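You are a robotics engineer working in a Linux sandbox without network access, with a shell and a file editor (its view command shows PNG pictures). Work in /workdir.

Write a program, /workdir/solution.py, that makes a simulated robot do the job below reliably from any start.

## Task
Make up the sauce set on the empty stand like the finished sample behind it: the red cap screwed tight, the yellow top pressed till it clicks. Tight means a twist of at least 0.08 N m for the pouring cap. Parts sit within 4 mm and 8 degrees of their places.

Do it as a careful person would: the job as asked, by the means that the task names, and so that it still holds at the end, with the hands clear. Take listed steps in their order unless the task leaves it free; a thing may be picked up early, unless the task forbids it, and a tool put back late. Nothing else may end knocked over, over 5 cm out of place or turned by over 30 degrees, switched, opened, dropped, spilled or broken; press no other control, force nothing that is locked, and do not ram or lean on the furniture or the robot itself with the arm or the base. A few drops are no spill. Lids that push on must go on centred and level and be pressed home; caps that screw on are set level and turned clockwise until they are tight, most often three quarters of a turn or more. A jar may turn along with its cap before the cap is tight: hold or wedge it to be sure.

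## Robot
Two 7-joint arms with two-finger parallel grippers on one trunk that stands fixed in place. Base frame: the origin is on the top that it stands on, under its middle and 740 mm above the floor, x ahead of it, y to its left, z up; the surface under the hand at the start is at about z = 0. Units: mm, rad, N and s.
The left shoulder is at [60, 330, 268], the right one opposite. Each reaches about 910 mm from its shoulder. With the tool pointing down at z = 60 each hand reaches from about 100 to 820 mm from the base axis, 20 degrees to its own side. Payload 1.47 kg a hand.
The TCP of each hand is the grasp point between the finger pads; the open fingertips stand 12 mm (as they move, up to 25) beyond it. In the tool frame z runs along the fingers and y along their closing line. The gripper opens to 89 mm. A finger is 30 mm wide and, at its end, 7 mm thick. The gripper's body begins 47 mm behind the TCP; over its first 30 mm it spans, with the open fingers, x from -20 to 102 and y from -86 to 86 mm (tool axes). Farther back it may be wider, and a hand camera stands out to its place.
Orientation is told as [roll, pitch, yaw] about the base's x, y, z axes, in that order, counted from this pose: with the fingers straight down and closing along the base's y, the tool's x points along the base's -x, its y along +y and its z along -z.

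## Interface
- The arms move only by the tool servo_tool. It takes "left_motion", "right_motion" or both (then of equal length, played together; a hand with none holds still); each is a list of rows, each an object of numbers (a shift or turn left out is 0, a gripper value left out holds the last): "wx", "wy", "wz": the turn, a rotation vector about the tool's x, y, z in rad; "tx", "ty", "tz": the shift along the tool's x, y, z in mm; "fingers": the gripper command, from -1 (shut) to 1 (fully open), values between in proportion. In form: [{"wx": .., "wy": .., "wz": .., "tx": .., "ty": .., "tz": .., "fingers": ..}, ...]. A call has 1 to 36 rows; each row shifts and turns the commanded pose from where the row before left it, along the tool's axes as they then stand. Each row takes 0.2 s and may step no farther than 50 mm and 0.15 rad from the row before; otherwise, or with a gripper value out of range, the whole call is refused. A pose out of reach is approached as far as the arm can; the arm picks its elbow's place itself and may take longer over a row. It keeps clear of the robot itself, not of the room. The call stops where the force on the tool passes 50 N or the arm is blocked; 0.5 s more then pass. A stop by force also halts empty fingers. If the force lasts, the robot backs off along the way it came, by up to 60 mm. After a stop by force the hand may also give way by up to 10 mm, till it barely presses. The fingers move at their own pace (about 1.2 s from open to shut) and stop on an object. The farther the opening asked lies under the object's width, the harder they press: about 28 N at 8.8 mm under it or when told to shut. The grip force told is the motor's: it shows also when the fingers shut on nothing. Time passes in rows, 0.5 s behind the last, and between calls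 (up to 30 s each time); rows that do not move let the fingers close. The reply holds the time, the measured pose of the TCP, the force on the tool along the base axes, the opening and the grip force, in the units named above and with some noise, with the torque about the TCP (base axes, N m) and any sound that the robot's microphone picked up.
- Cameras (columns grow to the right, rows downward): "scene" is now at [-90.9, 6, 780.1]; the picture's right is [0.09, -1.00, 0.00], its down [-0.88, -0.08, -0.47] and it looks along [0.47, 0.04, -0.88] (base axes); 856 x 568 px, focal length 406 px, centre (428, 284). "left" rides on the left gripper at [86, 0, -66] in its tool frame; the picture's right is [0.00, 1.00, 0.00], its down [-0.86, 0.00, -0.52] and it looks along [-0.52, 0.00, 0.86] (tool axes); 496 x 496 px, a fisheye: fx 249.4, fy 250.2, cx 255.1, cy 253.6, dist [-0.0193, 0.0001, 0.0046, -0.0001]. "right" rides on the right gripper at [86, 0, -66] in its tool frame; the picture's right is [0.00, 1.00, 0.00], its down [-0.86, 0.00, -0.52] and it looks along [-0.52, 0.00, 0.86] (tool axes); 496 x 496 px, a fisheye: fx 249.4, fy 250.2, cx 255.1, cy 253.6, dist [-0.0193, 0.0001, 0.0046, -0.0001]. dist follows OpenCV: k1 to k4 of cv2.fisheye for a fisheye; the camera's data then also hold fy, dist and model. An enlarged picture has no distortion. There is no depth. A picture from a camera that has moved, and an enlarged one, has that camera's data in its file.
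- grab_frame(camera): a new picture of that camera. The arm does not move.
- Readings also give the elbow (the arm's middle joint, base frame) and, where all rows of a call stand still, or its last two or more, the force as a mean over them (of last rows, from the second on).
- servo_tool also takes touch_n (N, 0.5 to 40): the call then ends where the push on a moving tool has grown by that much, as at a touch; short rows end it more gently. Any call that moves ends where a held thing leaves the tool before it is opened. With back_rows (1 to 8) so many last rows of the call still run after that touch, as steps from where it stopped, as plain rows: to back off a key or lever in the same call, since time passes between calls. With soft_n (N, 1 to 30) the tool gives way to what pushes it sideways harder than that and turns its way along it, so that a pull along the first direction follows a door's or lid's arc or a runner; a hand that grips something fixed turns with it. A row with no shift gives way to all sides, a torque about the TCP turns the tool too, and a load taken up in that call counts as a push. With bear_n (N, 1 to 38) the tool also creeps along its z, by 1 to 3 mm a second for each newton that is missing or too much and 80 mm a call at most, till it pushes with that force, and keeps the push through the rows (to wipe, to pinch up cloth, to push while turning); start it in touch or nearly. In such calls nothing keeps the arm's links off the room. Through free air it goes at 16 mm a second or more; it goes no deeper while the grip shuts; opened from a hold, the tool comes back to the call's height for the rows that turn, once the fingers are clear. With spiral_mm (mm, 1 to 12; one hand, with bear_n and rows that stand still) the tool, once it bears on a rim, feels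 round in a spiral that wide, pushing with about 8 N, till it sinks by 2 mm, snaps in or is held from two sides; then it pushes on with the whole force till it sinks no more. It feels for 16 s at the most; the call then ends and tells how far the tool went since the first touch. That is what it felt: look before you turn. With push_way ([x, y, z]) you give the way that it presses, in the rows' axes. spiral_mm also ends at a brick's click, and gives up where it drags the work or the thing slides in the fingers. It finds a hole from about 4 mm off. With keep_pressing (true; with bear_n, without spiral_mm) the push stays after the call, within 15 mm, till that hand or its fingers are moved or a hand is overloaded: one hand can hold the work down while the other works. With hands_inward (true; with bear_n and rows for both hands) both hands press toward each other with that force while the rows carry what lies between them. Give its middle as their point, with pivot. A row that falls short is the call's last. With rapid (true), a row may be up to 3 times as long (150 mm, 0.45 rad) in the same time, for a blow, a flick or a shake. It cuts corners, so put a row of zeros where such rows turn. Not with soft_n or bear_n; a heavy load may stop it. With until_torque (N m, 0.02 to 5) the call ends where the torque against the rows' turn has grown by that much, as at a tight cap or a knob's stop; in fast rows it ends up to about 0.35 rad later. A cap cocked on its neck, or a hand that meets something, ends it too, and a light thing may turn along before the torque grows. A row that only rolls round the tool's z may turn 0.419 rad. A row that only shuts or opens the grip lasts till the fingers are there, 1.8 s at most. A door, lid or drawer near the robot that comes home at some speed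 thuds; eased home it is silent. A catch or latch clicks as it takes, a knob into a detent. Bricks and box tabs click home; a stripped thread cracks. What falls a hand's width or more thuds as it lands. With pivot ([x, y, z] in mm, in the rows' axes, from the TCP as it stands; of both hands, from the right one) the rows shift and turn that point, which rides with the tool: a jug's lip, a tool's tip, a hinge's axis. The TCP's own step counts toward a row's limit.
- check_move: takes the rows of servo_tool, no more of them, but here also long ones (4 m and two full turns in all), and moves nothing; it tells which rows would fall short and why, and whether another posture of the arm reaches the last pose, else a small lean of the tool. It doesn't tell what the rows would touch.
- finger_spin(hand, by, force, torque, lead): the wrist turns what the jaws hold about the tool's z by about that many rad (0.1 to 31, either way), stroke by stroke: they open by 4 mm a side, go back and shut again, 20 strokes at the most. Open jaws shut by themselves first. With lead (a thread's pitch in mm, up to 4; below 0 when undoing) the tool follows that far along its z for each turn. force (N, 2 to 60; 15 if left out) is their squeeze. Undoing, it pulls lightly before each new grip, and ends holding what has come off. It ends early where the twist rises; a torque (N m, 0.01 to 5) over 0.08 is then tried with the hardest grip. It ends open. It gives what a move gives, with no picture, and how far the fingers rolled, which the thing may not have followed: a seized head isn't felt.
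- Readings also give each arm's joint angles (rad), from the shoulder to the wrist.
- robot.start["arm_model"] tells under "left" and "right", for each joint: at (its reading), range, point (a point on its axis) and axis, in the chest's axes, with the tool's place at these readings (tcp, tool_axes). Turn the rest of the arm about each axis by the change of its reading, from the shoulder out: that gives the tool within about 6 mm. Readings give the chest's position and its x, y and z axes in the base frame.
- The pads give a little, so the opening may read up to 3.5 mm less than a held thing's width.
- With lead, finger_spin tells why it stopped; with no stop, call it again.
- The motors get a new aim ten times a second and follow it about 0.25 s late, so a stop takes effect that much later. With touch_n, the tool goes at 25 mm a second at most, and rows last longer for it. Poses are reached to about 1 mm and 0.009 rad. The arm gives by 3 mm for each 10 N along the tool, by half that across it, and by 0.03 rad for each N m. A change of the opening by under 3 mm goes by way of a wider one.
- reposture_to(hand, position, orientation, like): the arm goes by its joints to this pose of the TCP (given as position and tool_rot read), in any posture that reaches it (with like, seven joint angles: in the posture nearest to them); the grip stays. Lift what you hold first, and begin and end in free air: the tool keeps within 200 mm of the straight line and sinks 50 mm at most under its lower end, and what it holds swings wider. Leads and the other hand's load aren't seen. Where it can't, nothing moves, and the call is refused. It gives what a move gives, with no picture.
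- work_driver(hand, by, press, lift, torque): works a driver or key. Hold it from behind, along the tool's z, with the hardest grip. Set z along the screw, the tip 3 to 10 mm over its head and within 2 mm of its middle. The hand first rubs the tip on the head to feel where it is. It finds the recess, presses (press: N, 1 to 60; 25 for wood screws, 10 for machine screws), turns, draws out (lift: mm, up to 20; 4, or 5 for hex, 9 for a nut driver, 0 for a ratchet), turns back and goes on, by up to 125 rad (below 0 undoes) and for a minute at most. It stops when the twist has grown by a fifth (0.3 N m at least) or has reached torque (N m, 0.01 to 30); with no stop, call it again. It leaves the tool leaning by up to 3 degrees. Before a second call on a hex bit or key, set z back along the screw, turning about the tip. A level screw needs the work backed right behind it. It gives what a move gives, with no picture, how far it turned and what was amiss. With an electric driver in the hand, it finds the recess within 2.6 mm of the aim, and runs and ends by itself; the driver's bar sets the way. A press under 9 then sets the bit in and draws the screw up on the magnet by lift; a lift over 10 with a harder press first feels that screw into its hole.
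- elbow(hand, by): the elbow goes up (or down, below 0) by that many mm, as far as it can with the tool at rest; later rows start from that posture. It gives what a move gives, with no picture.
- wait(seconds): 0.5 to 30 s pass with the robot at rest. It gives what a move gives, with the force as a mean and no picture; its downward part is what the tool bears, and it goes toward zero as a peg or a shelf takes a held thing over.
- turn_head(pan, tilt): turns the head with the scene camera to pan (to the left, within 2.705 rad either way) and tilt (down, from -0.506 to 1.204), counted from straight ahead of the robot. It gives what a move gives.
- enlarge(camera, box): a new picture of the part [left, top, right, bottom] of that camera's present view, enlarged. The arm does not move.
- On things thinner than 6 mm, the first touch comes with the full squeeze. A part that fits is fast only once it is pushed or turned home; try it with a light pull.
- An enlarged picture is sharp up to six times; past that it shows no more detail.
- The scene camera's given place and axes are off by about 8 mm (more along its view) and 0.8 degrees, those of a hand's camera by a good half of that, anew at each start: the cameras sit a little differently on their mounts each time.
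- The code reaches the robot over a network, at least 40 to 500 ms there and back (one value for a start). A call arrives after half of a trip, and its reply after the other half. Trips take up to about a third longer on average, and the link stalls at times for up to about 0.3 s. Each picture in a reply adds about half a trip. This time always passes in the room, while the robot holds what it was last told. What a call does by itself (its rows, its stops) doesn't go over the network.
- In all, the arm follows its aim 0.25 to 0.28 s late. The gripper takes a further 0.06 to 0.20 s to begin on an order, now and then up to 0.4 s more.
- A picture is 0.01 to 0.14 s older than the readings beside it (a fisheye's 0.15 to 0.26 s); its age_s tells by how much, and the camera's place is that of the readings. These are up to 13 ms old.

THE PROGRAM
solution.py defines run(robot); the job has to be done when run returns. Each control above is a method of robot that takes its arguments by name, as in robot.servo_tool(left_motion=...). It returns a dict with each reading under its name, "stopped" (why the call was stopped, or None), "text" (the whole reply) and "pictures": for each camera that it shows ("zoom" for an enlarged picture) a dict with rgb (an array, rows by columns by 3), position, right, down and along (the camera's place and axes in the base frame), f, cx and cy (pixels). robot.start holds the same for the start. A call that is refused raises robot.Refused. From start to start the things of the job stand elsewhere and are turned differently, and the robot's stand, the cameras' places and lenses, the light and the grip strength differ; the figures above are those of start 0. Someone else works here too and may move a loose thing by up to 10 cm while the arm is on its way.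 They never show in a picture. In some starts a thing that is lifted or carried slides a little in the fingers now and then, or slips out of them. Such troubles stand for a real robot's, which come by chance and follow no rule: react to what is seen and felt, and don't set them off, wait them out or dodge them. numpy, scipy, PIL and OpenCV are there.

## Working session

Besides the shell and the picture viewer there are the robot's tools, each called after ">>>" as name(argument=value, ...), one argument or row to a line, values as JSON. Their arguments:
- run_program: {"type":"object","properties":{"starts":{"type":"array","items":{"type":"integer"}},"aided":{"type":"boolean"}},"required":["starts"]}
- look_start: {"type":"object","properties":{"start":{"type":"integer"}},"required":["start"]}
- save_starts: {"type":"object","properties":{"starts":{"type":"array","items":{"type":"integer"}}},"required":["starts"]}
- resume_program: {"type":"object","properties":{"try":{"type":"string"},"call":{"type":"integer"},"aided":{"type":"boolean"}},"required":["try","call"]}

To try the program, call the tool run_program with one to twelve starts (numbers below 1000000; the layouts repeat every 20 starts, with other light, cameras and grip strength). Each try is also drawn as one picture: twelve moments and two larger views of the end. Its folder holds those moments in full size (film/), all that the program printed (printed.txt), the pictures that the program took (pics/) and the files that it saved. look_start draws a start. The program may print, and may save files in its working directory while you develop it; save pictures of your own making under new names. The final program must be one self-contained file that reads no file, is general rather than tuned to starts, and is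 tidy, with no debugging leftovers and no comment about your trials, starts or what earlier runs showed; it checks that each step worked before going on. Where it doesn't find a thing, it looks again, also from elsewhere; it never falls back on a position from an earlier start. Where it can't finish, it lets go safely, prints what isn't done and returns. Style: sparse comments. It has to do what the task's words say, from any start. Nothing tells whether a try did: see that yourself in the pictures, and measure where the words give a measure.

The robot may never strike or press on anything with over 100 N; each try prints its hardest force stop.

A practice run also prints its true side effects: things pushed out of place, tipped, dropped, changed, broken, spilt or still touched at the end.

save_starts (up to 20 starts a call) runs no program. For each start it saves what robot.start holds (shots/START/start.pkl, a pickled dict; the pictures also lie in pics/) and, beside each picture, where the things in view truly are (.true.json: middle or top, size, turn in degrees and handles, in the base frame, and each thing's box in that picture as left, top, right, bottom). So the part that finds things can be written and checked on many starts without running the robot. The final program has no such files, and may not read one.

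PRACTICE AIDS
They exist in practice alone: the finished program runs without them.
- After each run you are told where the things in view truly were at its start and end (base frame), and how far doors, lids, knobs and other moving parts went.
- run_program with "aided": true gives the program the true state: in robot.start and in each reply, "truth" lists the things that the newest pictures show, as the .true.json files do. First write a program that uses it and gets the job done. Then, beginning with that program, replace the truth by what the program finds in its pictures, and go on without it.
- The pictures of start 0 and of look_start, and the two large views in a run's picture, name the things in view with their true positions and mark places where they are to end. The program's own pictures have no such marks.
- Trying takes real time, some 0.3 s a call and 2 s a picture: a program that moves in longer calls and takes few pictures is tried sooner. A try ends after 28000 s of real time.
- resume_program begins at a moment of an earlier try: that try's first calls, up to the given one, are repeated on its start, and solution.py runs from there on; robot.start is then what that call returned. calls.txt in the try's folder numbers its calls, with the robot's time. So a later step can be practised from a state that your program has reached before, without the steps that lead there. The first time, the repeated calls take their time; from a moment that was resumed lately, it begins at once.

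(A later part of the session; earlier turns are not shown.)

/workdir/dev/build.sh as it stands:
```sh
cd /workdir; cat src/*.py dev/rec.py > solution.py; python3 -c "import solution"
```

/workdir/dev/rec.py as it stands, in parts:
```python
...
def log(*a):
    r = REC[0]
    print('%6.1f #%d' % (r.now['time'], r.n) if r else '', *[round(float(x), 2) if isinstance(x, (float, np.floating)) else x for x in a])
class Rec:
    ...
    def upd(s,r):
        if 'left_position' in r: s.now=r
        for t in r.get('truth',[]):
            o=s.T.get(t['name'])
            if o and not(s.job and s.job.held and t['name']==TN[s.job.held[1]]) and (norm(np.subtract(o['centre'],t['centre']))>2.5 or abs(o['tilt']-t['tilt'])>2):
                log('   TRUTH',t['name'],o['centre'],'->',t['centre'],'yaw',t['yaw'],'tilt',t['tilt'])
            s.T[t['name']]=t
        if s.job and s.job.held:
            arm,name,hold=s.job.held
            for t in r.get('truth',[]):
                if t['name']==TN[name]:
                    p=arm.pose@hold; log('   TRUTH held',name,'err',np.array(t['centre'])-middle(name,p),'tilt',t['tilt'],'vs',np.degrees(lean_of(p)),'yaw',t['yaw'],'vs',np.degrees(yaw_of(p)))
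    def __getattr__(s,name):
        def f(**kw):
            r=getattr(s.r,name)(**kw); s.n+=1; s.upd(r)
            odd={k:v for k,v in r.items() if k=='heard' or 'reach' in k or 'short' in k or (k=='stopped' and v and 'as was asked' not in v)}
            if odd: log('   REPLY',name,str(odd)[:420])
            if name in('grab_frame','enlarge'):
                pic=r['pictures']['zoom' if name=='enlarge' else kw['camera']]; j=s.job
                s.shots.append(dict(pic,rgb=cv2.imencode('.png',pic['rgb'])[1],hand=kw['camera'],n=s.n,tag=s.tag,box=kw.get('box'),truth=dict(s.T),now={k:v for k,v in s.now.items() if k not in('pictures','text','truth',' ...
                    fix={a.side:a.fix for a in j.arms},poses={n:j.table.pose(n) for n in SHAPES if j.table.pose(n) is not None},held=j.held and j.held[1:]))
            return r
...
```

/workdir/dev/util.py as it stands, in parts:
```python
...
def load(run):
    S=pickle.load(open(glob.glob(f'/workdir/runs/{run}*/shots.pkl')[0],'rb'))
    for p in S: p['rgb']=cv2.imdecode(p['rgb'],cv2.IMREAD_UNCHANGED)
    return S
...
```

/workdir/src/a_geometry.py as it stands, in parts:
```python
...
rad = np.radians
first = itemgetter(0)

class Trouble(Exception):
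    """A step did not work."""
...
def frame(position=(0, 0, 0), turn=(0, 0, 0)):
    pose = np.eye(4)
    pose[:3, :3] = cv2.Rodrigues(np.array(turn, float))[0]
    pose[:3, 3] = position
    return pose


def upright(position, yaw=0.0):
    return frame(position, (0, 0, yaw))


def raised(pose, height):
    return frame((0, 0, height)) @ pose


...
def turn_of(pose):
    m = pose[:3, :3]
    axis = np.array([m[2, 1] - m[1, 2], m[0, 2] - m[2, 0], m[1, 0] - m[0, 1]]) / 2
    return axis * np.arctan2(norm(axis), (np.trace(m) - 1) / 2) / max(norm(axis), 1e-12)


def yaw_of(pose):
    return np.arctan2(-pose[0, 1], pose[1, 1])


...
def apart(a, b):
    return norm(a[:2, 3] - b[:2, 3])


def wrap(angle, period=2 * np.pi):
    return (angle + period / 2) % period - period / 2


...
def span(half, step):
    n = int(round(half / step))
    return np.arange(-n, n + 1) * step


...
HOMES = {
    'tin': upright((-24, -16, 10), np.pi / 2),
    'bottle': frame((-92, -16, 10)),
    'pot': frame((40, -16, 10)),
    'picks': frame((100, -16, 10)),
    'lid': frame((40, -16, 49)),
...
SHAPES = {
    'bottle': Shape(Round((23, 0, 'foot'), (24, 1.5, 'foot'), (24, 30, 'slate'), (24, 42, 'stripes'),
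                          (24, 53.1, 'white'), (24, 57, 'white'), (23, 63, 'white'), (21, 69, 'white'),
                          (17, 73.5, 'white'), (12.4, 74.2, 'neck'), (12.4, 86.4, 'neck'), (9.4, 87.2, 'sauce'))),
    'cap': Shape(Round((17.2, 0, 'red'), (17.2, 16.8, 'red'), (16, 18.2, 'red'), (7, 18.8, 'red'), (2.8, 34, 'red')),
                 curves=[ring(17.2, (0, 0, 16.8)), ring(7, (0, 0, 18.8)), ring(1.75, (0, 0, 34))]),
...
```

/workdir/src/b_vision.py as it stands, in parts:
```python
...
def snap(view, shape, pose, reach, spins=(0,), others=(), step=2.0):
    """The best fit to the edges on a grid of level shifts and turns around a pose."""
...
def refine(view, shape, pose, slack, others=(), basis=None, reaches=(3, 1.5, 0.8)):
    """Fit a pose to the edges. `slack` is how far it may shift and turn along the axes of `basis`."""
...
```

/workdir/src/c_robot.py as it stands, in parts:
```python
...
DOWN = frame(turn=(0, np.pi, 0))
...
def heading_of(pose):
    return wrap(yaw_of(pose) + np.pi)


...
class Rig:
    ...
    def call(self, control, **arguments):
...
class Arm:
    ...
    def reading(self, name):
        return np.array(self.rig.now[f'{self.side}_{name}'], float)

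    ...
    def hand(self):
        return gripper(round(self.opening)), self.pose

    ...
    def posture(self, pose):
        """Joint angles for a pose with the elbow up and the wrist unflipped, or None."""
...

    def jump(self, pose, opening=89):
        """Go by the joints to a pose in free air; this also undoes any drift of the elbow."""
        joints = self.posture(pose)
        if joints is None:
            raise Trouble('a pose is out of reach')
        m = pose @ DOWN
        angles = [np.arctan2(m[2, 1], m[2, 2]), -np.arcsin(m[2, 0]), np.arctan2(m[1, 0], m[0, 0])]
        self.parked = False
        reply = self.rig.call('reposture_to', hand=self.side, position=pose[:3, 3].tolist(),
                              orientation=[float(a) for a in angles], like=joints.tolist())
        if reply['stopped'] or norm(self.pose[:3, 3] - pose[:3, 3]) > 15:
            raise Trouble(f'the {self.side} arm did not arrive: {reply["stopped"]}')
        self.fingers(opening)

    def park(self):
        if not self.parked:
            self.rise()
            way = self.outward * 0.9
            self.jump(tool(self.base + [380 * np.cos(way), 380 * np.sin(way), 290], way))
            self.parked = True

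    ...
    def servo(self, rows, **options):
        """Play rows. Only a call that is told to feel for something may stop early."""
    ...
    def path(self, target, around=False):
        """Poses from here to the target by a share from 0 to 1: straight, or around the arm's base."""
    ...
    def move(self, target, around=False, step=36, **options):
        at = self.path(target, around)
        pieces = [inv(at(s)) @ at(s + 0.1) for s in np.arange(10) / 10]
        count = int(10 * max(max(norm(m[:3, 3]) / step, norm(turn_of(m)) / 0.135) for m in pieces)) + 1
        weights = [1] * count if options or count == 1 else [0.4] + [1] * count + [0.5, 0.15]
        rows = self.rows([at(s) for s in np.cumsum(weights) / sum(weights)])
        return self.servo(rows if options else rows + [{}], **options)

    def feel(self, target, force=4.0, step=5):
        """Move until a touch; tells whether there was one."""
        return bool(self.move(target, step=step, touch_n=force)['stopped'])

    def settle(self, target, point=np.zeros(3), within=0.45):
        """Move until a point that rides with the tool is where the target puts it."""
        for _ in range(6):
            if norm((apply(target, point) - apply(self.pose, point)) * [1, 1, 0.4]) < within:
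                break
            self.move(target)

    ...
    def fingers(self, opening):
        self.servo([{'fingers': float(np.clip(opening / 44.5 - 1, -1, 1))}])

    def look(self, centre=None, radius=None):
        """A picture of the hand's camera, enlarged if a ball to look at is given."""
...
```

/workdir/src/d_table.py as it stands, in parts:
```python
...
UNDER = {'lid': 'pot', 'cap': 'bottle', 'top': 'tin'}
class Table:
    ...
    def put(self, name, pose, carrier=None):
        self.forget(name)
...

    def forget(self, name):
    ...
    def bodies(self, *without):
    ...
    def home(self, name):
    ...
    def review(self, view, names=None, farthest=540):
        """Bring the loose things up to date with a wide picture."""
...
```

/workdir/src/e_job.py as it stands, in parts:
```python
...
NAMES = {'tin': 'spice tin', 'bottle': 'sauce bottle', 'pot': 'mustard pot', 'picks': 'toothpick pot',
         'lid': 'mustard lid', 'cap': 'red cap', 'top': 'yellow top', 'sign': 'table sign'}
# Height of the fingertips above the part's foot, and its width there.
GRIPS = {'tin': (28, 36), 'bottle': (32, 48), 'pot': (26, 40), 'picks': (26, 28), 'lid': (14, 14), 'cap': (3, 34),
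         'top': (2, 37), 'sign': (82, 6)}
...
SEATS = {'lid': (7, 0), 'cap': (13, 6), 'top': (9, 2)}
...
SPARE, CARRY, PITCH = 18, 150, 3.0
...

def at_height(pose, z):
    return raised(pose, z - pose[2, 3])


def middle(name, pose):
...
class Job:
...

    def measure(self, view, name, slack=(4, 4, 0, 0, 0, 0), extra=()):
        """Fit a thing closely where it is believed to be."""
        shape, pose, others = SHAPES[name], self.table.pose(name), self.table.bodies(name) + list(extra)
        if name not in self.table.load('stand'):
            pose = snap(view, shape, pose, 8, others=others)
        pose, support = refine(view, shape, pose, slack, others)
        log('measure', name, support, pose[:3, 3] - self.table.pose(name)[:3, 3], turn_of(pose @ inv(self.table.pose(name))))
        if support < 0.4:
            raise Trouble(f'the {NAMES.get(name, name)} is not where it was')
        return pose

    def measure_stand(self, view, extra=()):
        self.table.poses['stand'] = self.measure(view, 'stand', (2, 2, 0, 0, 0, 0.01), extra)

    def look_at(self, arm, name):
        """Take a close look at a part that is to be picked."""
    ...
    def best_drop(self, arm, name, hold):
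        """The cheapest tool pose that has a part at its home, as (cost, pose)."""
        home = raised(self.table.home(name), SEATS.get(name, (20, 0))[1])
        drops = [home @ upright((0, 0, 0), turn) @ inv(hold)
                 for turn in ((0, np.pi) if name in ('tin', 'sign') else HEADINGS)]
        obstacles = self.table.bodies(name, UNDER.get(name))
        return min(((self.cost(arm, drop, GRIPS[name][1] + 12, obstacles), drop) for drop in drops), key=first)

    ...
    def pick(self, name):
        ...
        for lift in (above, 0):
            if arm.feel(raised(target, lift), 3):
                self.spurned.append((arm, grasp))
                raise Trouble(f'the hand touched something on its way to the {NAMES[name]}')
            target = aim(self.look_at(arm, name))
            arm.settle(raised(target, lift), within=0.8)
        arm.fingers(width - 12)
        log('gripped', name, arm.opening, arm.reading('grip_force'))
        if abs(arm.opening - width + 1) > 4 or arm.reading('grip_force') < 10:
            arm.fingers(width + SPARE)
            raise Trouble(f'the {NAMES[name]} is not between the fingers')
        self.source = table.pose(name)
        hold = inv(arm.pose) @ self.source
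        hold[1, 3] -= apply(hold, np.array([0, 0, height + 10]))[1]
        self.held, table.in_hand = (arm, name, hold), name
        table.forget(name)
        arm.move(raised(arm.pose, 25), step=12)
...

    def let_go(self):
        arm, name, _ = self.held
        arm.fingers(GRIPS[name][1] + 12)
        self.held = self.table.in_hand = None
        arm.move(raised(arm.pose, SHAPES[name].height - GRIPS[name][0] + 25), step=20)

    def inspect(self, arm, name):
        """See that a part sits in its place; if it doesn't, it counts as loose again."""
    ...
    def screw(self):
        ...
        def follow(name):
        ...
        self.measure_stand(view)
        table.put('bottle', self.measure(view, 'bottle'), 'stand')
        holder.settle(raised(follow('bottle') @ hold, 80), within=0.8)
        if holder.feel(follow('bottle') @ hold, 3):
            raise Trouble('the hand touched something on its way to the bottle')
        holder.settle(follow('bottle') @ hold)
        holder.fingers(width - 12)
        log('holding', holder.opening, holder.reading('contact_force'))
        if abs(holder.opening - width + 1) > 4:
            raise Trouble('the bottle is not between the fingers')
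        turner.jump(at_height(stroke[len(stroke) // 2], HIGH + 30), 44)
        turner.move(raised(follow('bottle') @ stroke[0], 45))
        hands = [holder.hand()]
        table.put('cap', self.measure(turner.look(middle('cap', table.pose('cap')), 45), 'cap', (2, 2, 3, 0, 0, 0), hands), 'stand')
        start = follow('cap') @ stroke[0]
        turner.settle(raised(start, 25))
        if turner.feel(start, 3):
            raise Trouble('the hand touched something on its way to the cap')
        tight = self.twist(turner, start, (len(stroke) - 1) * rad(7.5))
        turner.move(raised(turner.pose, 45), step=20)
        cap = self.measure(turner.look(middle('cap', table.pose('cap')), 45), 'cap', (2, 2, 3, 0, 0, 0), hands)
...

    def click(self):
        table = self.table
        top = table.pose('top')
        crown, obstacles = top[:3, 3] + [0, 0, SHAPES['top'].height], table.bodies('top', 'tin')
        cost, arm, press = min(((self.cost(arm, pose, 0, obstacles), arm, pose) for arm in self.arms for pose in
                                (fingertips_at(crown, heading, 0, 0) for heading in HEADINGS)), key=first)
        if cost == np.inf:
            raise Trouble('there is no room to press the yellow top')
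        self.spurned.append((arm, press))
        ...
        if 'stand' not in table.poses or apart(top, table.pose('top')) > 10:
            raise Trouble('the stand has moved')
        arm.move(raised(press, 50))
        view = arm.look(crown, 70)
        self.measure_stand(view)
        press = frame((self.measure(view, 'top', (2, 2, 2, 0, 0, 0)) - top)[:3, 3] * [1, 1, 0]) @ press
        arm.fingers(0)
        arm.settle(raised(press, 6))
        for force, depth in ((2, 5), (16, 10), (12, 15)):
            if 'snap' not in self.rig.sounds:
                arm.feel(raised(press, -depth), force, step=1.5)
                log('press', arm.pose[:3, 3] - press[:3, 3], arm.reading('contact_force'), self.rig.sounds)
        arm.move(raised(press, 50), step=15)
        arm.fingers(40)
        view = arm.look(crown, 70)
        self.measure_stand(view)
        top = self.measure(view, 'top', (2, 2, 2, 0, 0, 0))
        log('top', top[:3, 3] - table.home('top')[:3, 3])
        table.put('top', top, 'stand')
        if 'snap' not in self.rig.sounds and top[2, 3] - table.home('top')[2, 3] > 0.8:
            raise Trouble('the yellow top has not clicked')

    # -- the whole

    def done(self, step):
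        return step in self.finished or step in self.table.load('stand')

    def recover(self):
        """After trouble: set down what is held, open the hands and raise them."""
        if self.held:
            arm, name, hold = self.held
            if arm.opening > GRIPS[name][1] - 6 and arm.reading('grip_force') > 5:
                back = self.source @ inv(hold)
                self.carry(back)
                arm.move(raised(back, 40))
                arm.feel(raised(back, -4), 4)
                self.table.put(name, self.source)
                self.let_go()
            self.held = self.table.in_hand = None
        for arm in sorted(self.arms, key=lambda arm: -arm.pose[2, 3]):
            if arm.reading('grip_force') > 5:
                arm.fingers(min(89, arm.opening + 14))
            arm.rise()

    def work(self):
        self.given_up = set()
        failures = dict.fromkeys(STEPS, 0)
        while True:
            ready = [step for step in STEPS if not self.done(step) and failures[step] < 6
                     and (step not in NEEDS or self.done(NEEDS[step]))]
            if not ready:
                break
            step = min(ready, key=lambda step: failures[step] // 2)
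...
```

View /workdir/dev/m.png

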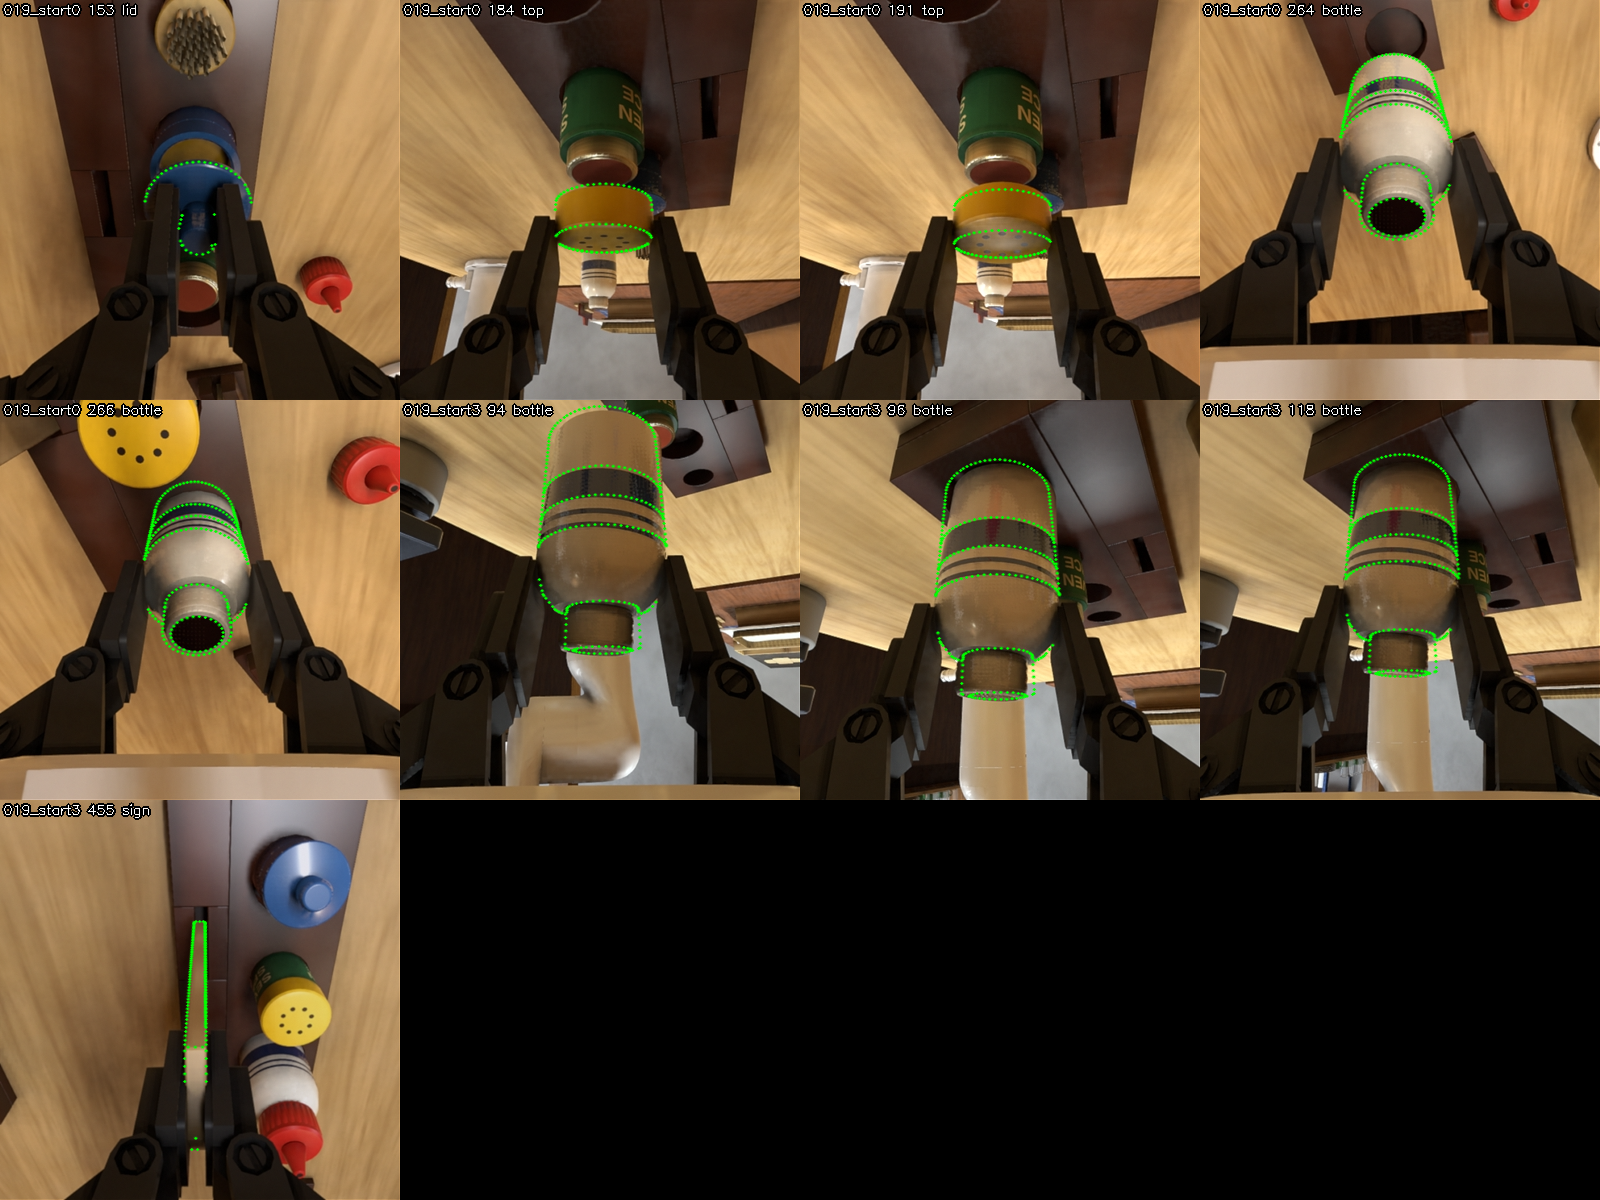

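```bash
cd /workdir && python3 - <<'E'
p='src/c_robot.py'; s=open(p).read()
old=s[s.index("    def jump(self"):s.index("    def park(self")]
new='''    def jump(self, pose, opening=89, splits=2):
        """Go by the joints to a pose in free air; this also undoes any drift of the elbow."""
        joints, m = self.posture(pose), pose @ DOWN
        if joints is None:
            raise Trouble('a pose is out of reach')
        angles = [np.arctan2(m[2, 1], m[2, 2]), -np.arcsin(m[2, 0]), np.arctan2(m[1, 0], m[0, 0])]
        self.parked = False
        try:
            reply = self.rig.call('reposture_to', hand=self.side, position=pose[:3, 3].tolist(),
                                  orientation=[float(a) for a in angles], like=joints.tolist())
        except Trouble:
            if not splits:
                raise
            log('split jump', self.side, self.pose[:3, 3], pose[:3, 3])
            for share in (0.5, 1):
                self.jump(self.path(pose, around=True)(share), opening, splits - 1)
            return
        if reply['stopped'] or norm(self.pose[:3, 3] - pose[:3, 3]) > 15:
            raise Trouble(f'the {self.side} arm did not arrive: {reply["stopped"]}')
        if abs(self.opening - opening) > 2:
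            self.fingers(opening)

'''
s=s.replace(old,new); open(p,'w').write(s)

p='src/e_job.py'; s=open(p).read()
s=s.replace('''GRIPS = {'tin': (28, 36), 'bottle': (32, 48), 'pot': (26, 40), 'picks': (26, 28), 'lid': (14, 14), 'cap': (3, 34),''',
'''GRIPS = {'tin': (25, 36), 'bottle': (25, 48), 'pot': (25, 40), 'picks': (25, 28), 'lid': (14, 14), 'cap': (3, 34),''')
s=s.replace("obstacles = self.table.bodies(name, UNDER.get(name))","obstacles = self.table.bodies(name, 'stand', UNDER.get(name))")
old=s[s.index("    def measure(self, view"):s.index("    def measure_stand(")]
new='''    def measure(self, view, name, slack=(4, 4, 0, 0, 0, 0), extra=(), heights=None):
        """Fit a thing closely where it is believed to be, or at one of several heights there."""
        shape, pose, others = SHAPES[name], self.table.pose(name), self.table.bodies(name) + list(extra)
        if name not in self.table.load('stand'):
            pose = snap(view, shape, pose, 8, others=others)
        starts = [at_height(pose, z) for z in heights] if heights else [pose]
        pose, support = max((refine(view, shape, start, slack, others) for start in starts), key=second)
        log('measure', name, support, pose[:3, 3] - self.table.pose(name)[:3, 3], turn_of(pose @ inv(self.table.pose(name))))
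        if support < 0.4:
            raise Trouble(f'the {NAMES.get(name, name)} is not where it was')
        return pose

'''
s=s.replace(old,new)
old=s[s.index("        if abs(arm.opening - width + 1) > 4 or arm.reading('grip_force') < 10:"):s.index("    def let_go(self):")]
new='''        if not gripping(arm, name):
            arm.fingers(width + SPARE)
            raise Trouble(f'the {NAMES[name]} is not between the fingers')
        self.source = self.look_at(arm, name)
        self.held, table.in_hand = (arm, name, inv(arm.pose) @ self.source), name
        table.forget(name)
        arm.move(raised(arm.pose, 25), step=12)

    def check_hold(self, view):
        """Measure how the part lies in the fingers: it may have slid down or swung."""
        arm, name, hold = self.held
        shape, others, was = SHAPES[name], self.table.bodies(), arm.pose @ hold
        if not gripping(arm, name):
            raise Trouble(f'the {NAMES[name]} has slipped out of the fingers')
        axes = upright(arm.pose[:3, 3], yaw_of(arm.pose))
        slides = np.arange(-3, shape.height - GRIPS[name][0], 3)
        pose, support = max((refine(view, shape, raised(was, -slide), (0, 0.5, 2, 0, 0, 0), others, axes, (2, 0.8))
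                             for slide in slides), key=second)
        starts = [axes @ frame(turn=(0, swing, 0)) @ inv(axes) @ pose for swing in span(0.24 * (support < 0.55), 0.12)]
        swung, better = max((refine(view, shape, start, (2, 0.5, 2, 0.01, 0.1, 0), others, axes)
                             for start in starts), key=second)
        log('hold', name, support, (pose - was)[:3, 3], better, (swung - was)[:3, 3], np.degrees(turn_of(swung @ inv(was))))
        if better > support + 0.08:
            pose, support = swung, better
        if support < 0.4:
            raise Trouble(f'the {NAMES[name]} lies oddly in the fingers')
        self.held = arm, name, inv(arm.pose) @ pose
        return pose

    def carry(self, target):
        arm, name, hold = self.held
        arm.move(raised(arm.pose, max(0, CARRY - (arm.pose @ hold)[2, 3])))
        arm.move(raised(target, CARRY - (target @ hold)[2, 3]), around=True)

    def place(self):
        table, (arm, name, hold) = self.table, self.held
        rim, rest = SEATS.get(name, (20, 0))
        cost, drop = self.best_drop(arm, name, hold)
        if cost == np.inf:
            raise Trouble(f'there is no room to set the {NAMES[name]} down')
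        self.carry(drop)
        view, size = arm.look(), max(50, 0.8 * SHAPES[name].height)
        view.blockers.append((SHAPES[name], self.check_hold(arm.look(middle(name, arm.pose @ hold), size))))
        table.review(view, ('stand',))
        if 'stand' not in table.poses or apart(table.home(name), drop @ hold) > 15:
            raise Trouble('the stand has moved')
        turn = yaw_of(drop @ hold) - yaw_of(table.home(name))

        def seat(lift):
            return raised(table.home(name), lift) @ upright((0, 0, 0), turn) @ inv(self.held[2])

        arm.feel(seat(rim + 12), 3)
        for attempt in range(12):
            view = arm.look(middle(name, raised(table.home(name), rim + 4)), max(70, size))
            part = [(SHAPES[name], self.check_hold(view))]
            self.measure_stand(view, part)
            if name in UNDER:
                table.put(UNDER[name], self.measure(view, UNDER[name], (1, 1, 0, 0, 0, 0), part), 'stand')
            nudge = frame(0.6 * max(0, attempt - 1) ** 0.5 * np.array([np.cos(2.4 * attempt), np.sin(2.4 * attempt), 0]))
            arm.move(raised(arm.pose, max(0, seat(rim + 4)[2, 3] - arm.pose[2, 3])))
            arm.settle(nudge @ seat(rim + 3), self.held[2][:3, 3])
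            touched = arm.feel(nudge @ seat(rest - 2), 3, step=1.2)
            short = (arm.pose @ self.held[2])[2, 3] - table.home(name)[2, 3] - rest
            log('down', name, touched, short, arm.reading('contact_force'), (arm.pose @ self.held[2] - table.home(name))[:2, 3])
            if short < 2.2:
                break
            arm.move(raised(arm.pose, rim + 12 - rest - short), step=12)
        else:
            raise Trouble(f'the {NAMES[name]} does not go in')
        table.put(name, raised(table.home(name), rest) @ upright((0, 0, 0), turn), 'stand')
        self.let_go()
        self.inspect(arm, name)

'''
s=s.replace(old,new)
s=s.replace('''def at_height(pose, z):''','''def gripping(arm, name):
    return -4.5 < arm.opening - GRIPS[name][1] < 3 and arm.reading('grip_force') > 8


def at_height(pose, z):''')
s=s.replace('''        if abs(holder.opening - width + 1) > 4:''','''        if not gripping(holder, 'bottle'):''')
old=s[s.index("        hands = [holder.hand()]"):s.index("    def click(self):")]
new='''
        def look_at_cap():
            view = turner.look(middle('cap', table.pose('cap')), 45)
            heights = [HOMES['cap'][2, 3] + z for z in (0, 3, 6)]
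            table.put('cap', self.measure(view, 'cap', (2, 2, 2, 0, 0, 0), [holder.hand()], heights), 'stand')
            return table.pose('cap')[2, 3] - HOMES['cap'][2, 3]

        look_at_cap()
        start = follow('cap') @ stroke[0]
        turner.settle(raised(start, 25))
        if turner.feel(start, 3):
            raise Trouble('the hand touched something on its way to the cap')
        tight = self.twist(turner, start, (len(stroke) - 1) * rad(7.5))
        turner.move(raised(turner.pose, 45), step=20)
        gap = look_at_cap()
        log('cap', tight, gap)
        self.withdraw()
        if not tight or gap > 2:
            raise Trouble('the red cap is not tight')

    def twist(self, arm, start, angle):
        """Turn the cap clockwise, stroke by stroke, until it has resisted twice; tells whether it did."""
        stiff = 0
        for _ in range(int(7 * np.pi / angle)):
            step = min(0.025, angle / 20) if stiff else angle / np.ceil(angle / 0.1)
            rows = [{'wz': step, 'tz': PITCH * step / (2 * np.pi)}] * (20 if stiff else round(angle / step))
            arm.settle(start, within=0.6)
            arm.fingers(GRIPS['cap'][1] - 8)
            stopped = arm.servo(rows, until_torque=0.22)['stopped']
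            stiff = stiff + 1 if stopped or abs(arm.reading('torque')[2]) > 0.12 else 0
            log('stroke', arm.opening, arm.reading('grip_force'), arm.reading('torque'), arm.reading('contact_force'), np.degrees(heading_of(arm.pose)), bool(stopped))
            arm.fingers(44)
            if stiff == 2:
                return True
            arm.servo([{'wz': -wrap(heading_of(start) - heading_of(arm.pose)) / 6}] * 6)
        return False

'''
s=s.replace(old,new)
old=s[s.index("        for force, depth in ((2, 5)"):s.index("    # -- the whole")]
new='''        for force, depth in ((2, 5), (14, 9), (14, 14)):
            if force == 2 or depth == 9 or 'snap' not in self.rig.sounds:
                arm.feel(raised(press, -depth), force, step=1)
                log('press', arm.pose[:3, 3] - press[:3, 3], arm.reading('contact_force'), self.rig.sounds)
        arm.move(raised(press, 50), step=15)
        arm.fingers(40)
        view = arm.look(crown, 70)
        self.measure_stand(view)
        table.put('top', self.measure(view, 'top', (2, 2, 2, 0, 0, 0)), 'stand')
        log('top', (table.pose('top') - table.home('top'))[:3, 3])
        if 'snap' not in self.rig.sounds:
            raise Trouble('the yellow top has not clicked')

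'''
s=s.replace(old,new)
old=s[s.index("    def recover(self):"):s.index("    def work(self):")]
new='''    def withdraw(self):
        """Open the hands and park them, the upper one first."""
        for arm in sorted(self.arms, key=lambda arm: -arm.pose[2, 3]):
            if arm.reading('grip_force') > 5:
                arm.fingers(arm.opening + 14)
            arm.park()

    def recover(self):
        """After trouble: put back what is held and get out of the way."""
        if self.held:
            arm, name, hold = self.held
            if gripping(arm, name):
                back = self.source @ inv(hold)
                self.carry(back)
                arm.feel(raised(back, -4), 3, step=4)
                self.table.put(name, self.source)
                self.let_go()
            self.held = self.table.in_hand = None
        self.withdraw()

'''
s=s.replace(old,new)
open(p,'w').write(s)
p='src/a_geometry.py'; s=open(p).read()
s=s.replace("first = itemgetter(0)","first, second = itemgetter(0), itemgetter(1)")
open(p,'w').write(s)

p='dev/rec.py'; s=open(p).read()
s=s.replace("""        if s.job and s.job.held:
            arm,name,hold=s.job.held
            for t in r.get('truth',[]):""","""        if s.job and s.job.held:
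            arm,name,hold=s.job.held
            if not r.get('pictures'): log('   HELD',name,arm.pose[:3,3].round(),arm.opening,arm.reading('grip_force'),arm.reading('contact_force'))
            for t in r.get('truth',[]) if r.get('pictures') else []:""")
s=s.replace("if odd: log","if odd and 'every row is in reach' not in odd and 'torque grew' not in str(odd): log")
open(p,'w').write(s)
E
cat > dev/sum.sh <<'E'
# usage: sum.sh RUNPREFIX : short digest of the logs
for d in /workdir/runs/$1*; do echo "== $(basename $d)"; awk '
/HELD|STEP|label True|gripped|holding|stroke|grasp|hold plan|cpu/ {next}
/TRUTH held/ {last=$0; next}
/ hold [a-z]+ 0/ { s=$0; gsub(/[][]/," ",s); split(s,a," "); if (a[5]<0.55 || a[8]<-1.5 || a[8]>1.5 || a[9]>a[5]+0.08) {print last; print}; next}
/ measure / { if ($5<0.55) print; next}
/ down / { if ($6>1.5 || $6<-1.5) print; next}
/ inspect | press | top \[|heard.: .snap/ {next}
/FINAL/ { s=$0; gsub(/[][]/," ",s); split(s,a," "); if (a[5]*a[5]+a[6]*a[6]>9 || a[7]>1.6 || a[7]<-1.5 || a[9]>4 || a[9]<-4 || a[11]>2) print; next}
{print}' $d/printed.txt | cut -c1-250; done
E
sh dev/build.sh
```

```text
(no output)
```

>>> run_program(
  starts=[0,3,4,5,6,7,8,9,10,11,12,13],
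  aided=true,
)

```text
start 0: the program ran to its end; ended at 846 s after 466 calls; force stops 0; side effects: none; picture: runs/020_start0/film.png
truly, at the start (base frame, mm): sauce stand middle [340.0, 87.0, 15.0], turned -84.0 degrees; sauce bottle middle [260.0, -216.0, 44.0], turned 34.0 degrees; spice tin middle [353.0, 323.0, 31.0], turned 80.0 degrees; mustard pot middle [434.0, -171.0, 23.0], turned -32.0 degrees; toothpick pot middle [469.0, 266.0, 33.0], turned -18.0 degrees; table number sign middle [261.0, 344.0, 66.0], turned -68.0 degrees; mustard pot lid middle [476.0, 98.0, 14.0], turned -76.0 degrees; pouring cap middle [213.0, 164.0, 17.0], turned -40.0 degrees; shaker top middle [178.0, -215.0, 7.0], turned 169.0 degrees; sample mustard pot lid middle [564.0, 30.0, 63.0], turned -90.0 degrees; sample toothpick pot middle [564.0, -30.0, 43.0], turned -90.0 degrees; sample pouring cap middle [564.0, 162.0, 101.0], turned -90.0 degrees; sample shaker top middle [564.0, 94.0, 69.0], turned 0.0 degrees; sample mustard pot middle [564.0, 30.0, 33.0], turned -90.0 degrees; sign holder middle [261.0, 344.0, 12.0], turned -68.0 degrees; sample card middle [580.0, -180.0, 35.0], turned -90.0 degrees
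truly, at the end (base frame, mm): sauce stand middle [340.0, 86.0, 15.0], turned -84.0 degrees; sauce bottle middle [315.0, 175.0, 54.0], turned 86.0 degrees; spice tin middle [323.0, 108.0, 41.0], turned 6.0 degrees; mustard pot middle [329.0, 43.0, 33.0], turned 154.0 degrees; toothpick pot middle [336.0, -15.0, 43.0], turned -12.0 degrees; table number sign middle [375.0, 89.0, 68.0], turned 97.0 degrees; mustard pot lid middle [329.0, 43.0, 63.0], turned -160.0 degrees; pouring cap middle [315.0, 175.0, 101.0], turned 38.0 degrees; shaker top middle [323.0, 108.0, 69.0], turned 130.0 degrees; sign holder middle [261.0, 344.0, 12.0], turned -68.0 degrees; divider middle [90.0, -890.0, 36.0], turned -90.0 degrees; divider holder middle [90.0, -890.0, 11.0], turned -90.0 degrees
83.1 #376 measure stand 0.85 [0.19 0.1  0.  ] [0. 0. 0.]
 683.1 #376 measure bottle 0.77 [ 0.02 -0.    0.  ] [0. 0. 0.]
 685.4 #377    HELD cap [316. 173. 138.] 34.0 27.6 [-0.7  0.2  0.7]
 686.6 #378    HELD cap [316. 173. 138.] 34.0 28.0 [ 0.  -0.7 -0.2]
 688.0 #379    HELD cap [315. 176. 128.] 34.0 27.9 [-0.1 -0.9  0.1]
 689.2 #380    HELD cap [315. 175. 127.] 34.0 27.8 [-0.3  0.2 -0.3]
 690.4 #381    HELD cap [316. 173. 128.] 34.0 27.8 [-1.3  0.  -0.1]
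 691.6 #382    HELD cap [315. 175. 128.] 34.0 27.6 [ 1.2 -0.3 -0.3]
 692.8 #383    HELD cap [316. 174. 128.] 34.0 28.1 [-0.4  0.6  0. ]
 695.9 #384    HELD cap [316. 175. 128.] 34.0 28.0 [-0.9  0.1  0. ]
 695.9 #384 down cap True 0.09 [ 0.5 -0.1  0. ] [-0.73  0.37]
 697.6 #385    HELD cap [315. 175. 118.] 34.0 27.6 [ 0.5 -0.1  0. ]
 699.8 #387 measure stand 0.82 [0.03 0.13 0.  ] [ 0.  0. -0.]
 699.8 #387 measure cap 0.88 [-0.52 -0.1   0.58] [ 0.  0. -0.]
 699.8 #387 inspect cap [-0.52 -0.1   6.58] 0.0 0.0
 699.8 #387 STEP screw 699.8
 699.8 #387 hold plan 23.04 left 60.0 1.03 [112.5   7.5]
 710.8 #394 measure stand 0.65 [ 0.78 -0.63  0.  ] [ 0.  0. -0.]
 710.8 #394 measure bottle 0.74 [-0.57 -0.31  0.  ] [0. 0. 0.]
 725.7 #403 holding 46.4 [-1.   1.2 -0.2]
 733.9 #407 measure cap 0.87 [-0.33  0.68  1.19] [0. 0. 0.]
 747.1 #413 stroke 33.7 21.5 [-0.02 -0.02  0.04] [ 2.5 -1.7 -0.4] 7.48 False
 759.6 #419 stroke 34.5 21.7 [-0.01 -0.01  0.  ] [-0.5 -0.4  0.3] 7.6 False
 770.1 #423 stroke 33.3 20.8 [ 0.05 -0.04 -0.01] [ 1.   0.6 -1.4] 7.37 False
 781.1 #427 stroke 34.5 24.3 [-0.07  0.01 -0.01] [ 1.  -1.8  0.4] 7.48 False
 792.6 #432 stroke 33.7 20.9 [ 0.05 -0.07 -0.03] [ 2.   0.8 -1.4] 7.48 False
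 808.0 #440 stroke 34.5 24.4 [ 0.14 -0.01  0.03] [-0.5  2.2  0.2] 6.97 False
 820.4 #446 stroke 33.7 19.8 [-0.04  0.    0.01] [-0.3  1.  -0.2] 23.12 True
 827.2 #450 stroke 33.6 21.3 [-0.01  0.   -0.01] [0.7 0.2 0.1] 111.3 True
 830.8 #453 measure cap 0.87 [-0.48  1.33 -5.77] [0. 0. 0.]
 830.8 #453 cap True 1.42
The sauce set is made up.
 846.4 #460 cpu 69.85
 846.4 #460 FINAL tin [ 1.42 -0.2   0.6 ] turn 0.0 tilt 0
 846.4 #460 FINAL bottle [ 0.53 -0.82  0.4 ] turn 0.0 tilt 0
 846.4 #460 FINAL pot [ 0.73 -1.55  0.  ] turn 0.0 tilt 0
 846.4 #460 FINAL picks [1.46 0.12 1.  ] turn 0.0 tilt 0
 846.4 #460 FINAL lid [ 0.73 -1.55  0.5 ] turn 0.0 tilt 0
 846.4 #460 FINAL cap [ 0.53 -0.82  0.  ] turn 0.0 tilt 0
 846.4 #460 FINAL top [ 1.42 -0.2   0.  ] turn 0.0 tilt 0
 846.4 #460 FINAL sign [ 1.19 -0.55  0.  ] turn 1.0 tilt 0

start 3: the program ran to its end; ended at 649 s after 411 calls; force stops 0; side effects: none; picture: runs/020_start3/film.png
truly, at the start (base frame, mm): sauce stand middle [301.0, -46.0, 15.0], turned -90.0 degrees; sauce bottle middle [168.0, -244.0, 44.0], turned 84.0 degrees; spice tin middle [132.0, 66.0, 31.0], turned 23.0 degrees; mustard pot middle [456.0, -111.0, 23.0], turned -95.0 degrees; toothpick pot middle [385.0, 19.0, 33.0], turned -168.0 degrees; table number sign middle [271.0, 279.0, 66.0], turned -93.0 degrees; mustard pot lid middle [441.0, 189.0, 14.0], turned -161.0 degrees; pouring cap middle [312.0, 127.0, 17.0], turned -136.0 degrees; shaker top middle [420.0, -229.0, 7.0], turned -53.0 degrees; sample pouring cap middle [564.0, 62.0, 101.0], turned -90.0 degrees; sample sauce bottle middle [564.0, 62.0, 54.0], turned -90.0 degrees; sample mustard pot lid middle [564.0, -70.0, 63.0], turned -90.0 degrees; sample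 toothpick pot middle [564.0, -130.0, 43.0], turned -90.0 degrees; sample shaker top middle [564.0, -6.0, 69.0], turned 0.0 degrees; sample mustard pot middle [564.0, -70.0, 33.0], turned -90.0 degrees; sample spice tin middle [564.0, -6.0, 41.0], turned 0.0 degrees
truly, at the end (base frame, mm): sauce stand middle [301.0, -46.0, 15.0], turned -90.0 degrees; sauce bottle middle [284.0, 46.0, 54.0], turned 109.0 degrees; spice tin middle [284.0, -21.0, 41.0], turned -179.0 degrees; mustard pot middle [285.0, -87.0, 33.0], turned -155.0 degrees; toothpick pot middle [286.0, -146.0, 43.0], turned -78.0 degrees; table number sign middle [335.0, -45.0, 68.0], turned 90.0 degrees; mustard pot lid middle [286.0, -88.0, 63.0], turned -175.0 degrees; pouring cap middle [284.0, 46.0, 101.0], turned 58.0 degrees; shaker top middle [284.0, -21.0, 69.0], turned 73.0 degrees; sign holder middle [271.0, 279.0, 12.0], turned -93.0 degrees
d': 'snap'}
 588.2 #374 press [ 0.21  0.59 -1.66] [-0.4 -0.8  2.2] snap
 591.8 #377 measure stand 0.77 [ 0.04 -0.35  0.  ] [ 0.  0. -0.]
 591.8 #377 measure top 0.92 [-0.3   0.57 -0.47] [0. 0. 0.]
 591.8 #377 top [-0.66  1.09  1.53]
 591.8 #377 STEP sign 591.8
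 591.8 #377 grasp sign 4.9 ('left', 87.7382869331703, 1.4901161193847656e-08)
 605.5 #387 measure sign 0.81 [0.22 1.06 0.  ] [ 0.01 -0.   -0.  ]
 607.0 #389 measure sign 0.78 [0.15 0.88 0.  ] [ 0.01 -0.    0.  ]
 610.3 #391 measure sign 0.79 [0.2  1.94 0.  ] [ 0.01 -0.    0.  ]
 613.1 #393 gripped sign 6.0 27.4
 613.1 #394 measure sign 0.83 [-0.34  0.14  0.  ] [ 0.01 -0.   -0.02]
 615.4 #395    HELD sign [270. 279. 114.] 6.0 27.4 [-0.3 -0.1  0.3]
 617.6 #396    HELD sign [271. 280. 139.] 6.0 26.5 [ 0.  -0.4 -0.3]
 623.6 #397    HELD sign [272. 282. 256.] 6.0 27.6 [ 0.2 -0.3 -0.4]
 623.6 #398    TRUTH held sign err [-1.04  0.88 -8.75] tilt 2 vs 0.08 yaw 90.0 vs -89.78
 623.6 #399    TRUTH held sign err [-0.04  0.88 -8.75] tilt 2 vs 0.08 yaw 90.0 vs -89.78
 623.6 #399 hold sign 0.82 [-0.81 -0.    2.61] 0.8 [-0.89 -1.19  2.16] [-0.75  0.07 -0.  ]
 629.7 #400    HELD sign [332. -50. 255.] 6.0 27.4 [-0.1 -0.1 -0.6]
 629.7 #401    TRUTH held sign err [ -0.23   0.99 -11.56] tilt 2 vs 0.08 yaw 90.0 vs -89.78
 629.7 #401 hold sign 0.9 [ -0.13  -0.   -13.84] 0.85 [ -0.35  -3.95 -12.74] [-1.4   0.13  0.  ]
 629.7 #401 measure stand 0.71 [-0.3   0.18  0.  ] [0. 0. 0.]
 631.4 #402    HELD sign [335. -45. 146.] 6.0 26.8 [-0.1  0.1  0.1]
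 632.3 #403    HELD sign [334. -45. 150.] 6.0 27.5 [0.5 0.3 0.5]
 633.3 #404    HELD sign [334. -48. 151.] 6.0 27.3 [-0.1  0.2 -0.9]
 638.4 #405    HELD sign [334. -47. 150.] 6.0 26.5 [-0.8 -0.2 -1.3]
 638.4 #405 down sign True -1.57 [ 0.5 -2.   0.3] [ 0.92 -0.94]
 639.9 #406    HELD sign [335. -48. 126.] 6.0 27.1 [ 0.5 -2.   0.3]
 642.1 #408 measure stand 0.74 [-0.03 -0.51  0.  ] [ 0.  0. -0.]
 642.1 #408 measure sign 0.94 [ 0.5  -0.17  0.  ] [-0.01  0.    0.  ]
 642.1 #408 inspect sign [ 0.5  -0.17  0.  ] 0.09 0.81
The sauce set is made up.
 649.0 #411 cpu 59.21
 649.0 #411 FINAL tin [-1.   1.   0.6] turn 1.0 tilt 0
 649.0 #411 FINAL bottle [-1.   0.   0.4] turn 0.0 tilt 0
 649.0 #411 FINAL pot [ 0. -1.  0.] turn 0.0 tilt 0
 649.0 #411 FINAL picks [1. 0. 1.] turn 0.0 tilt 0
 649.0 #411 FINAL lid [ 1.  -2.   0.5] turn 0.0 tilt 0
 649.0 #411 FINAL cap [-1.  0.  0.] turn 0.0 tilt 0
 649.0 #411 FINAL top [-1.  1.  0.] turn 0.0 tilt 0
 649.0 #411 FINAL sign [0. 1. 0.] turn 0.0 tilt 0

start 4: the program ran to its end; ended at 952 s after 594 calls; force stops 0; side effects: none; picture: runs/020_start4/film.png
truly, at the start (base frame, mm): sauce stand middle [279.0, -58.0, 15.0], turned -87.0 degrees; sauce bottle middle [399.0, -140.0, 44.0], turned -52.0 degrees; spice tin middle [396.0, -20.0, 31.0], turned 126.0 degrees; mustard pot middle [217.0, -257.0, 23.0], turned 91.0 degrees; toothpick pot middle [396.0, 130.0, 33.0], turned 129.0 degrees; table number sign middle [228.0, 290.0, 66.0], turned -118.0 degrees; mustard pot lid middle [132.0, 30.0, 14.0], turned 101.0 degrees; pouring cap middle [376.0, 74.0, 17.0], turned -84.0 degrees; shaker top middle [311.0, -311.0, 7.0], turned 68.0 degrees; sample pouring cap middle [564.0, 62.0, 101.0], turned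 -90.0 degrees; sample sauce bottle middle [564.0, 62.0, 54.0], turned -90.0 degrees; sample shaker top middle [564.0, -6.0, 69.0], turned 0.0 degrees; sample spice tin middle [564.0, -6.0, 41.0], turned 0.0 degrees; sample table number sign middle [614.0, -30.0, 68.0], turned -90.0 degrees; sample mustard pot lid middle [564.0, -70.0, 63.0], turned -90.0 degrees; sample sauce stand middle [580.0, -30.0, 15.0], turned -90.0 degrees
truly, at the end (base frame, mm): sauce stand middle [279.0, -58.0, 15.0], turned -87.0 degrees; sauce bottle middle [258.0, 33.0, 54.0], turned 52.0 degrees; spice tin middle [262.0, -34.0, 41.0], turned 2.0 degrees; mustard pot middle [265.0, -100.0, 33.0], turned -16.0 degrees; toothpick pot middle [267.0, -158.0, 43.0], turned 149.0 degrees; table number sign middle [285.0, 259.0, 16.0], turned -118.0 degrees; mustard pot lid middle [265.0, -100.0, 63.0], turned 163.0 degrees; pouring cap middle [258.0, 33.0, 101.0], turned -171.0 degrees; shaker top middle [262.0, -34.0, 69.0], turned 74.0 degrees; sign holder middle [228.0, 290.0, 12.0], turned -118.0 degrees
#512 measure stand 0.76 [ 0.64 -0.81  0.  ] [0. 0. 0.]
 836.7 #512 measure top 0.92 [-0.07  0.46  1.18] [ 0.  0. -0.]
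 846.3 #518 press [-0.08 -0.01 -0.56] [ 0.1 -0.1  1.1] 
 849.1 #519    REPLY servo_tool {'heard': 'snap'}
 849.1 #519 press [ 0.12  0.29 -1.76] [ 0.4 -0.7 -0.1] snap
 853.1 #522 measure stand 0.78 [-0.08  0.62  0.  ] [0. 0. 0.]
 853.1 #522 measure top 0.93 [ 0.02 -0.29 -0.51] [0. 0. 0.]
 853.1 #522 top [-0.07  1.31  1.49]
 853.1 #522 STEP sign 853.1
 853.1 #522 grasp sign 6.81 ('left', 62.6433671991284, 0.2500000000000002)
 867.1 #532 measure sign 0.47 [0.28 0.23 0.  ] [-0.01  0.    0.  ]
 869.1 #534 measure sign 0.5 [1.65 1.77 0.  ] [ 0.   -0.02 -0.  ]
 874.8 #538 measure sign 0.46 [ 1.17 -0.22  0.  ] [-0.01 -0.02  0.  ]
 877.5 #540 gripped sign 0.0 22.3
sign: the table sign is not between the fingers
 885.1 #544 STEP sign 885.1
 885.1 #544 grasp sign 6.83 ('left', 62.90800437582294, 0.25000000000000067)
 891.6 #551 measure sign 0.59 [-0.45  0.27  0.  ] [0.01 0.01 0.  ]
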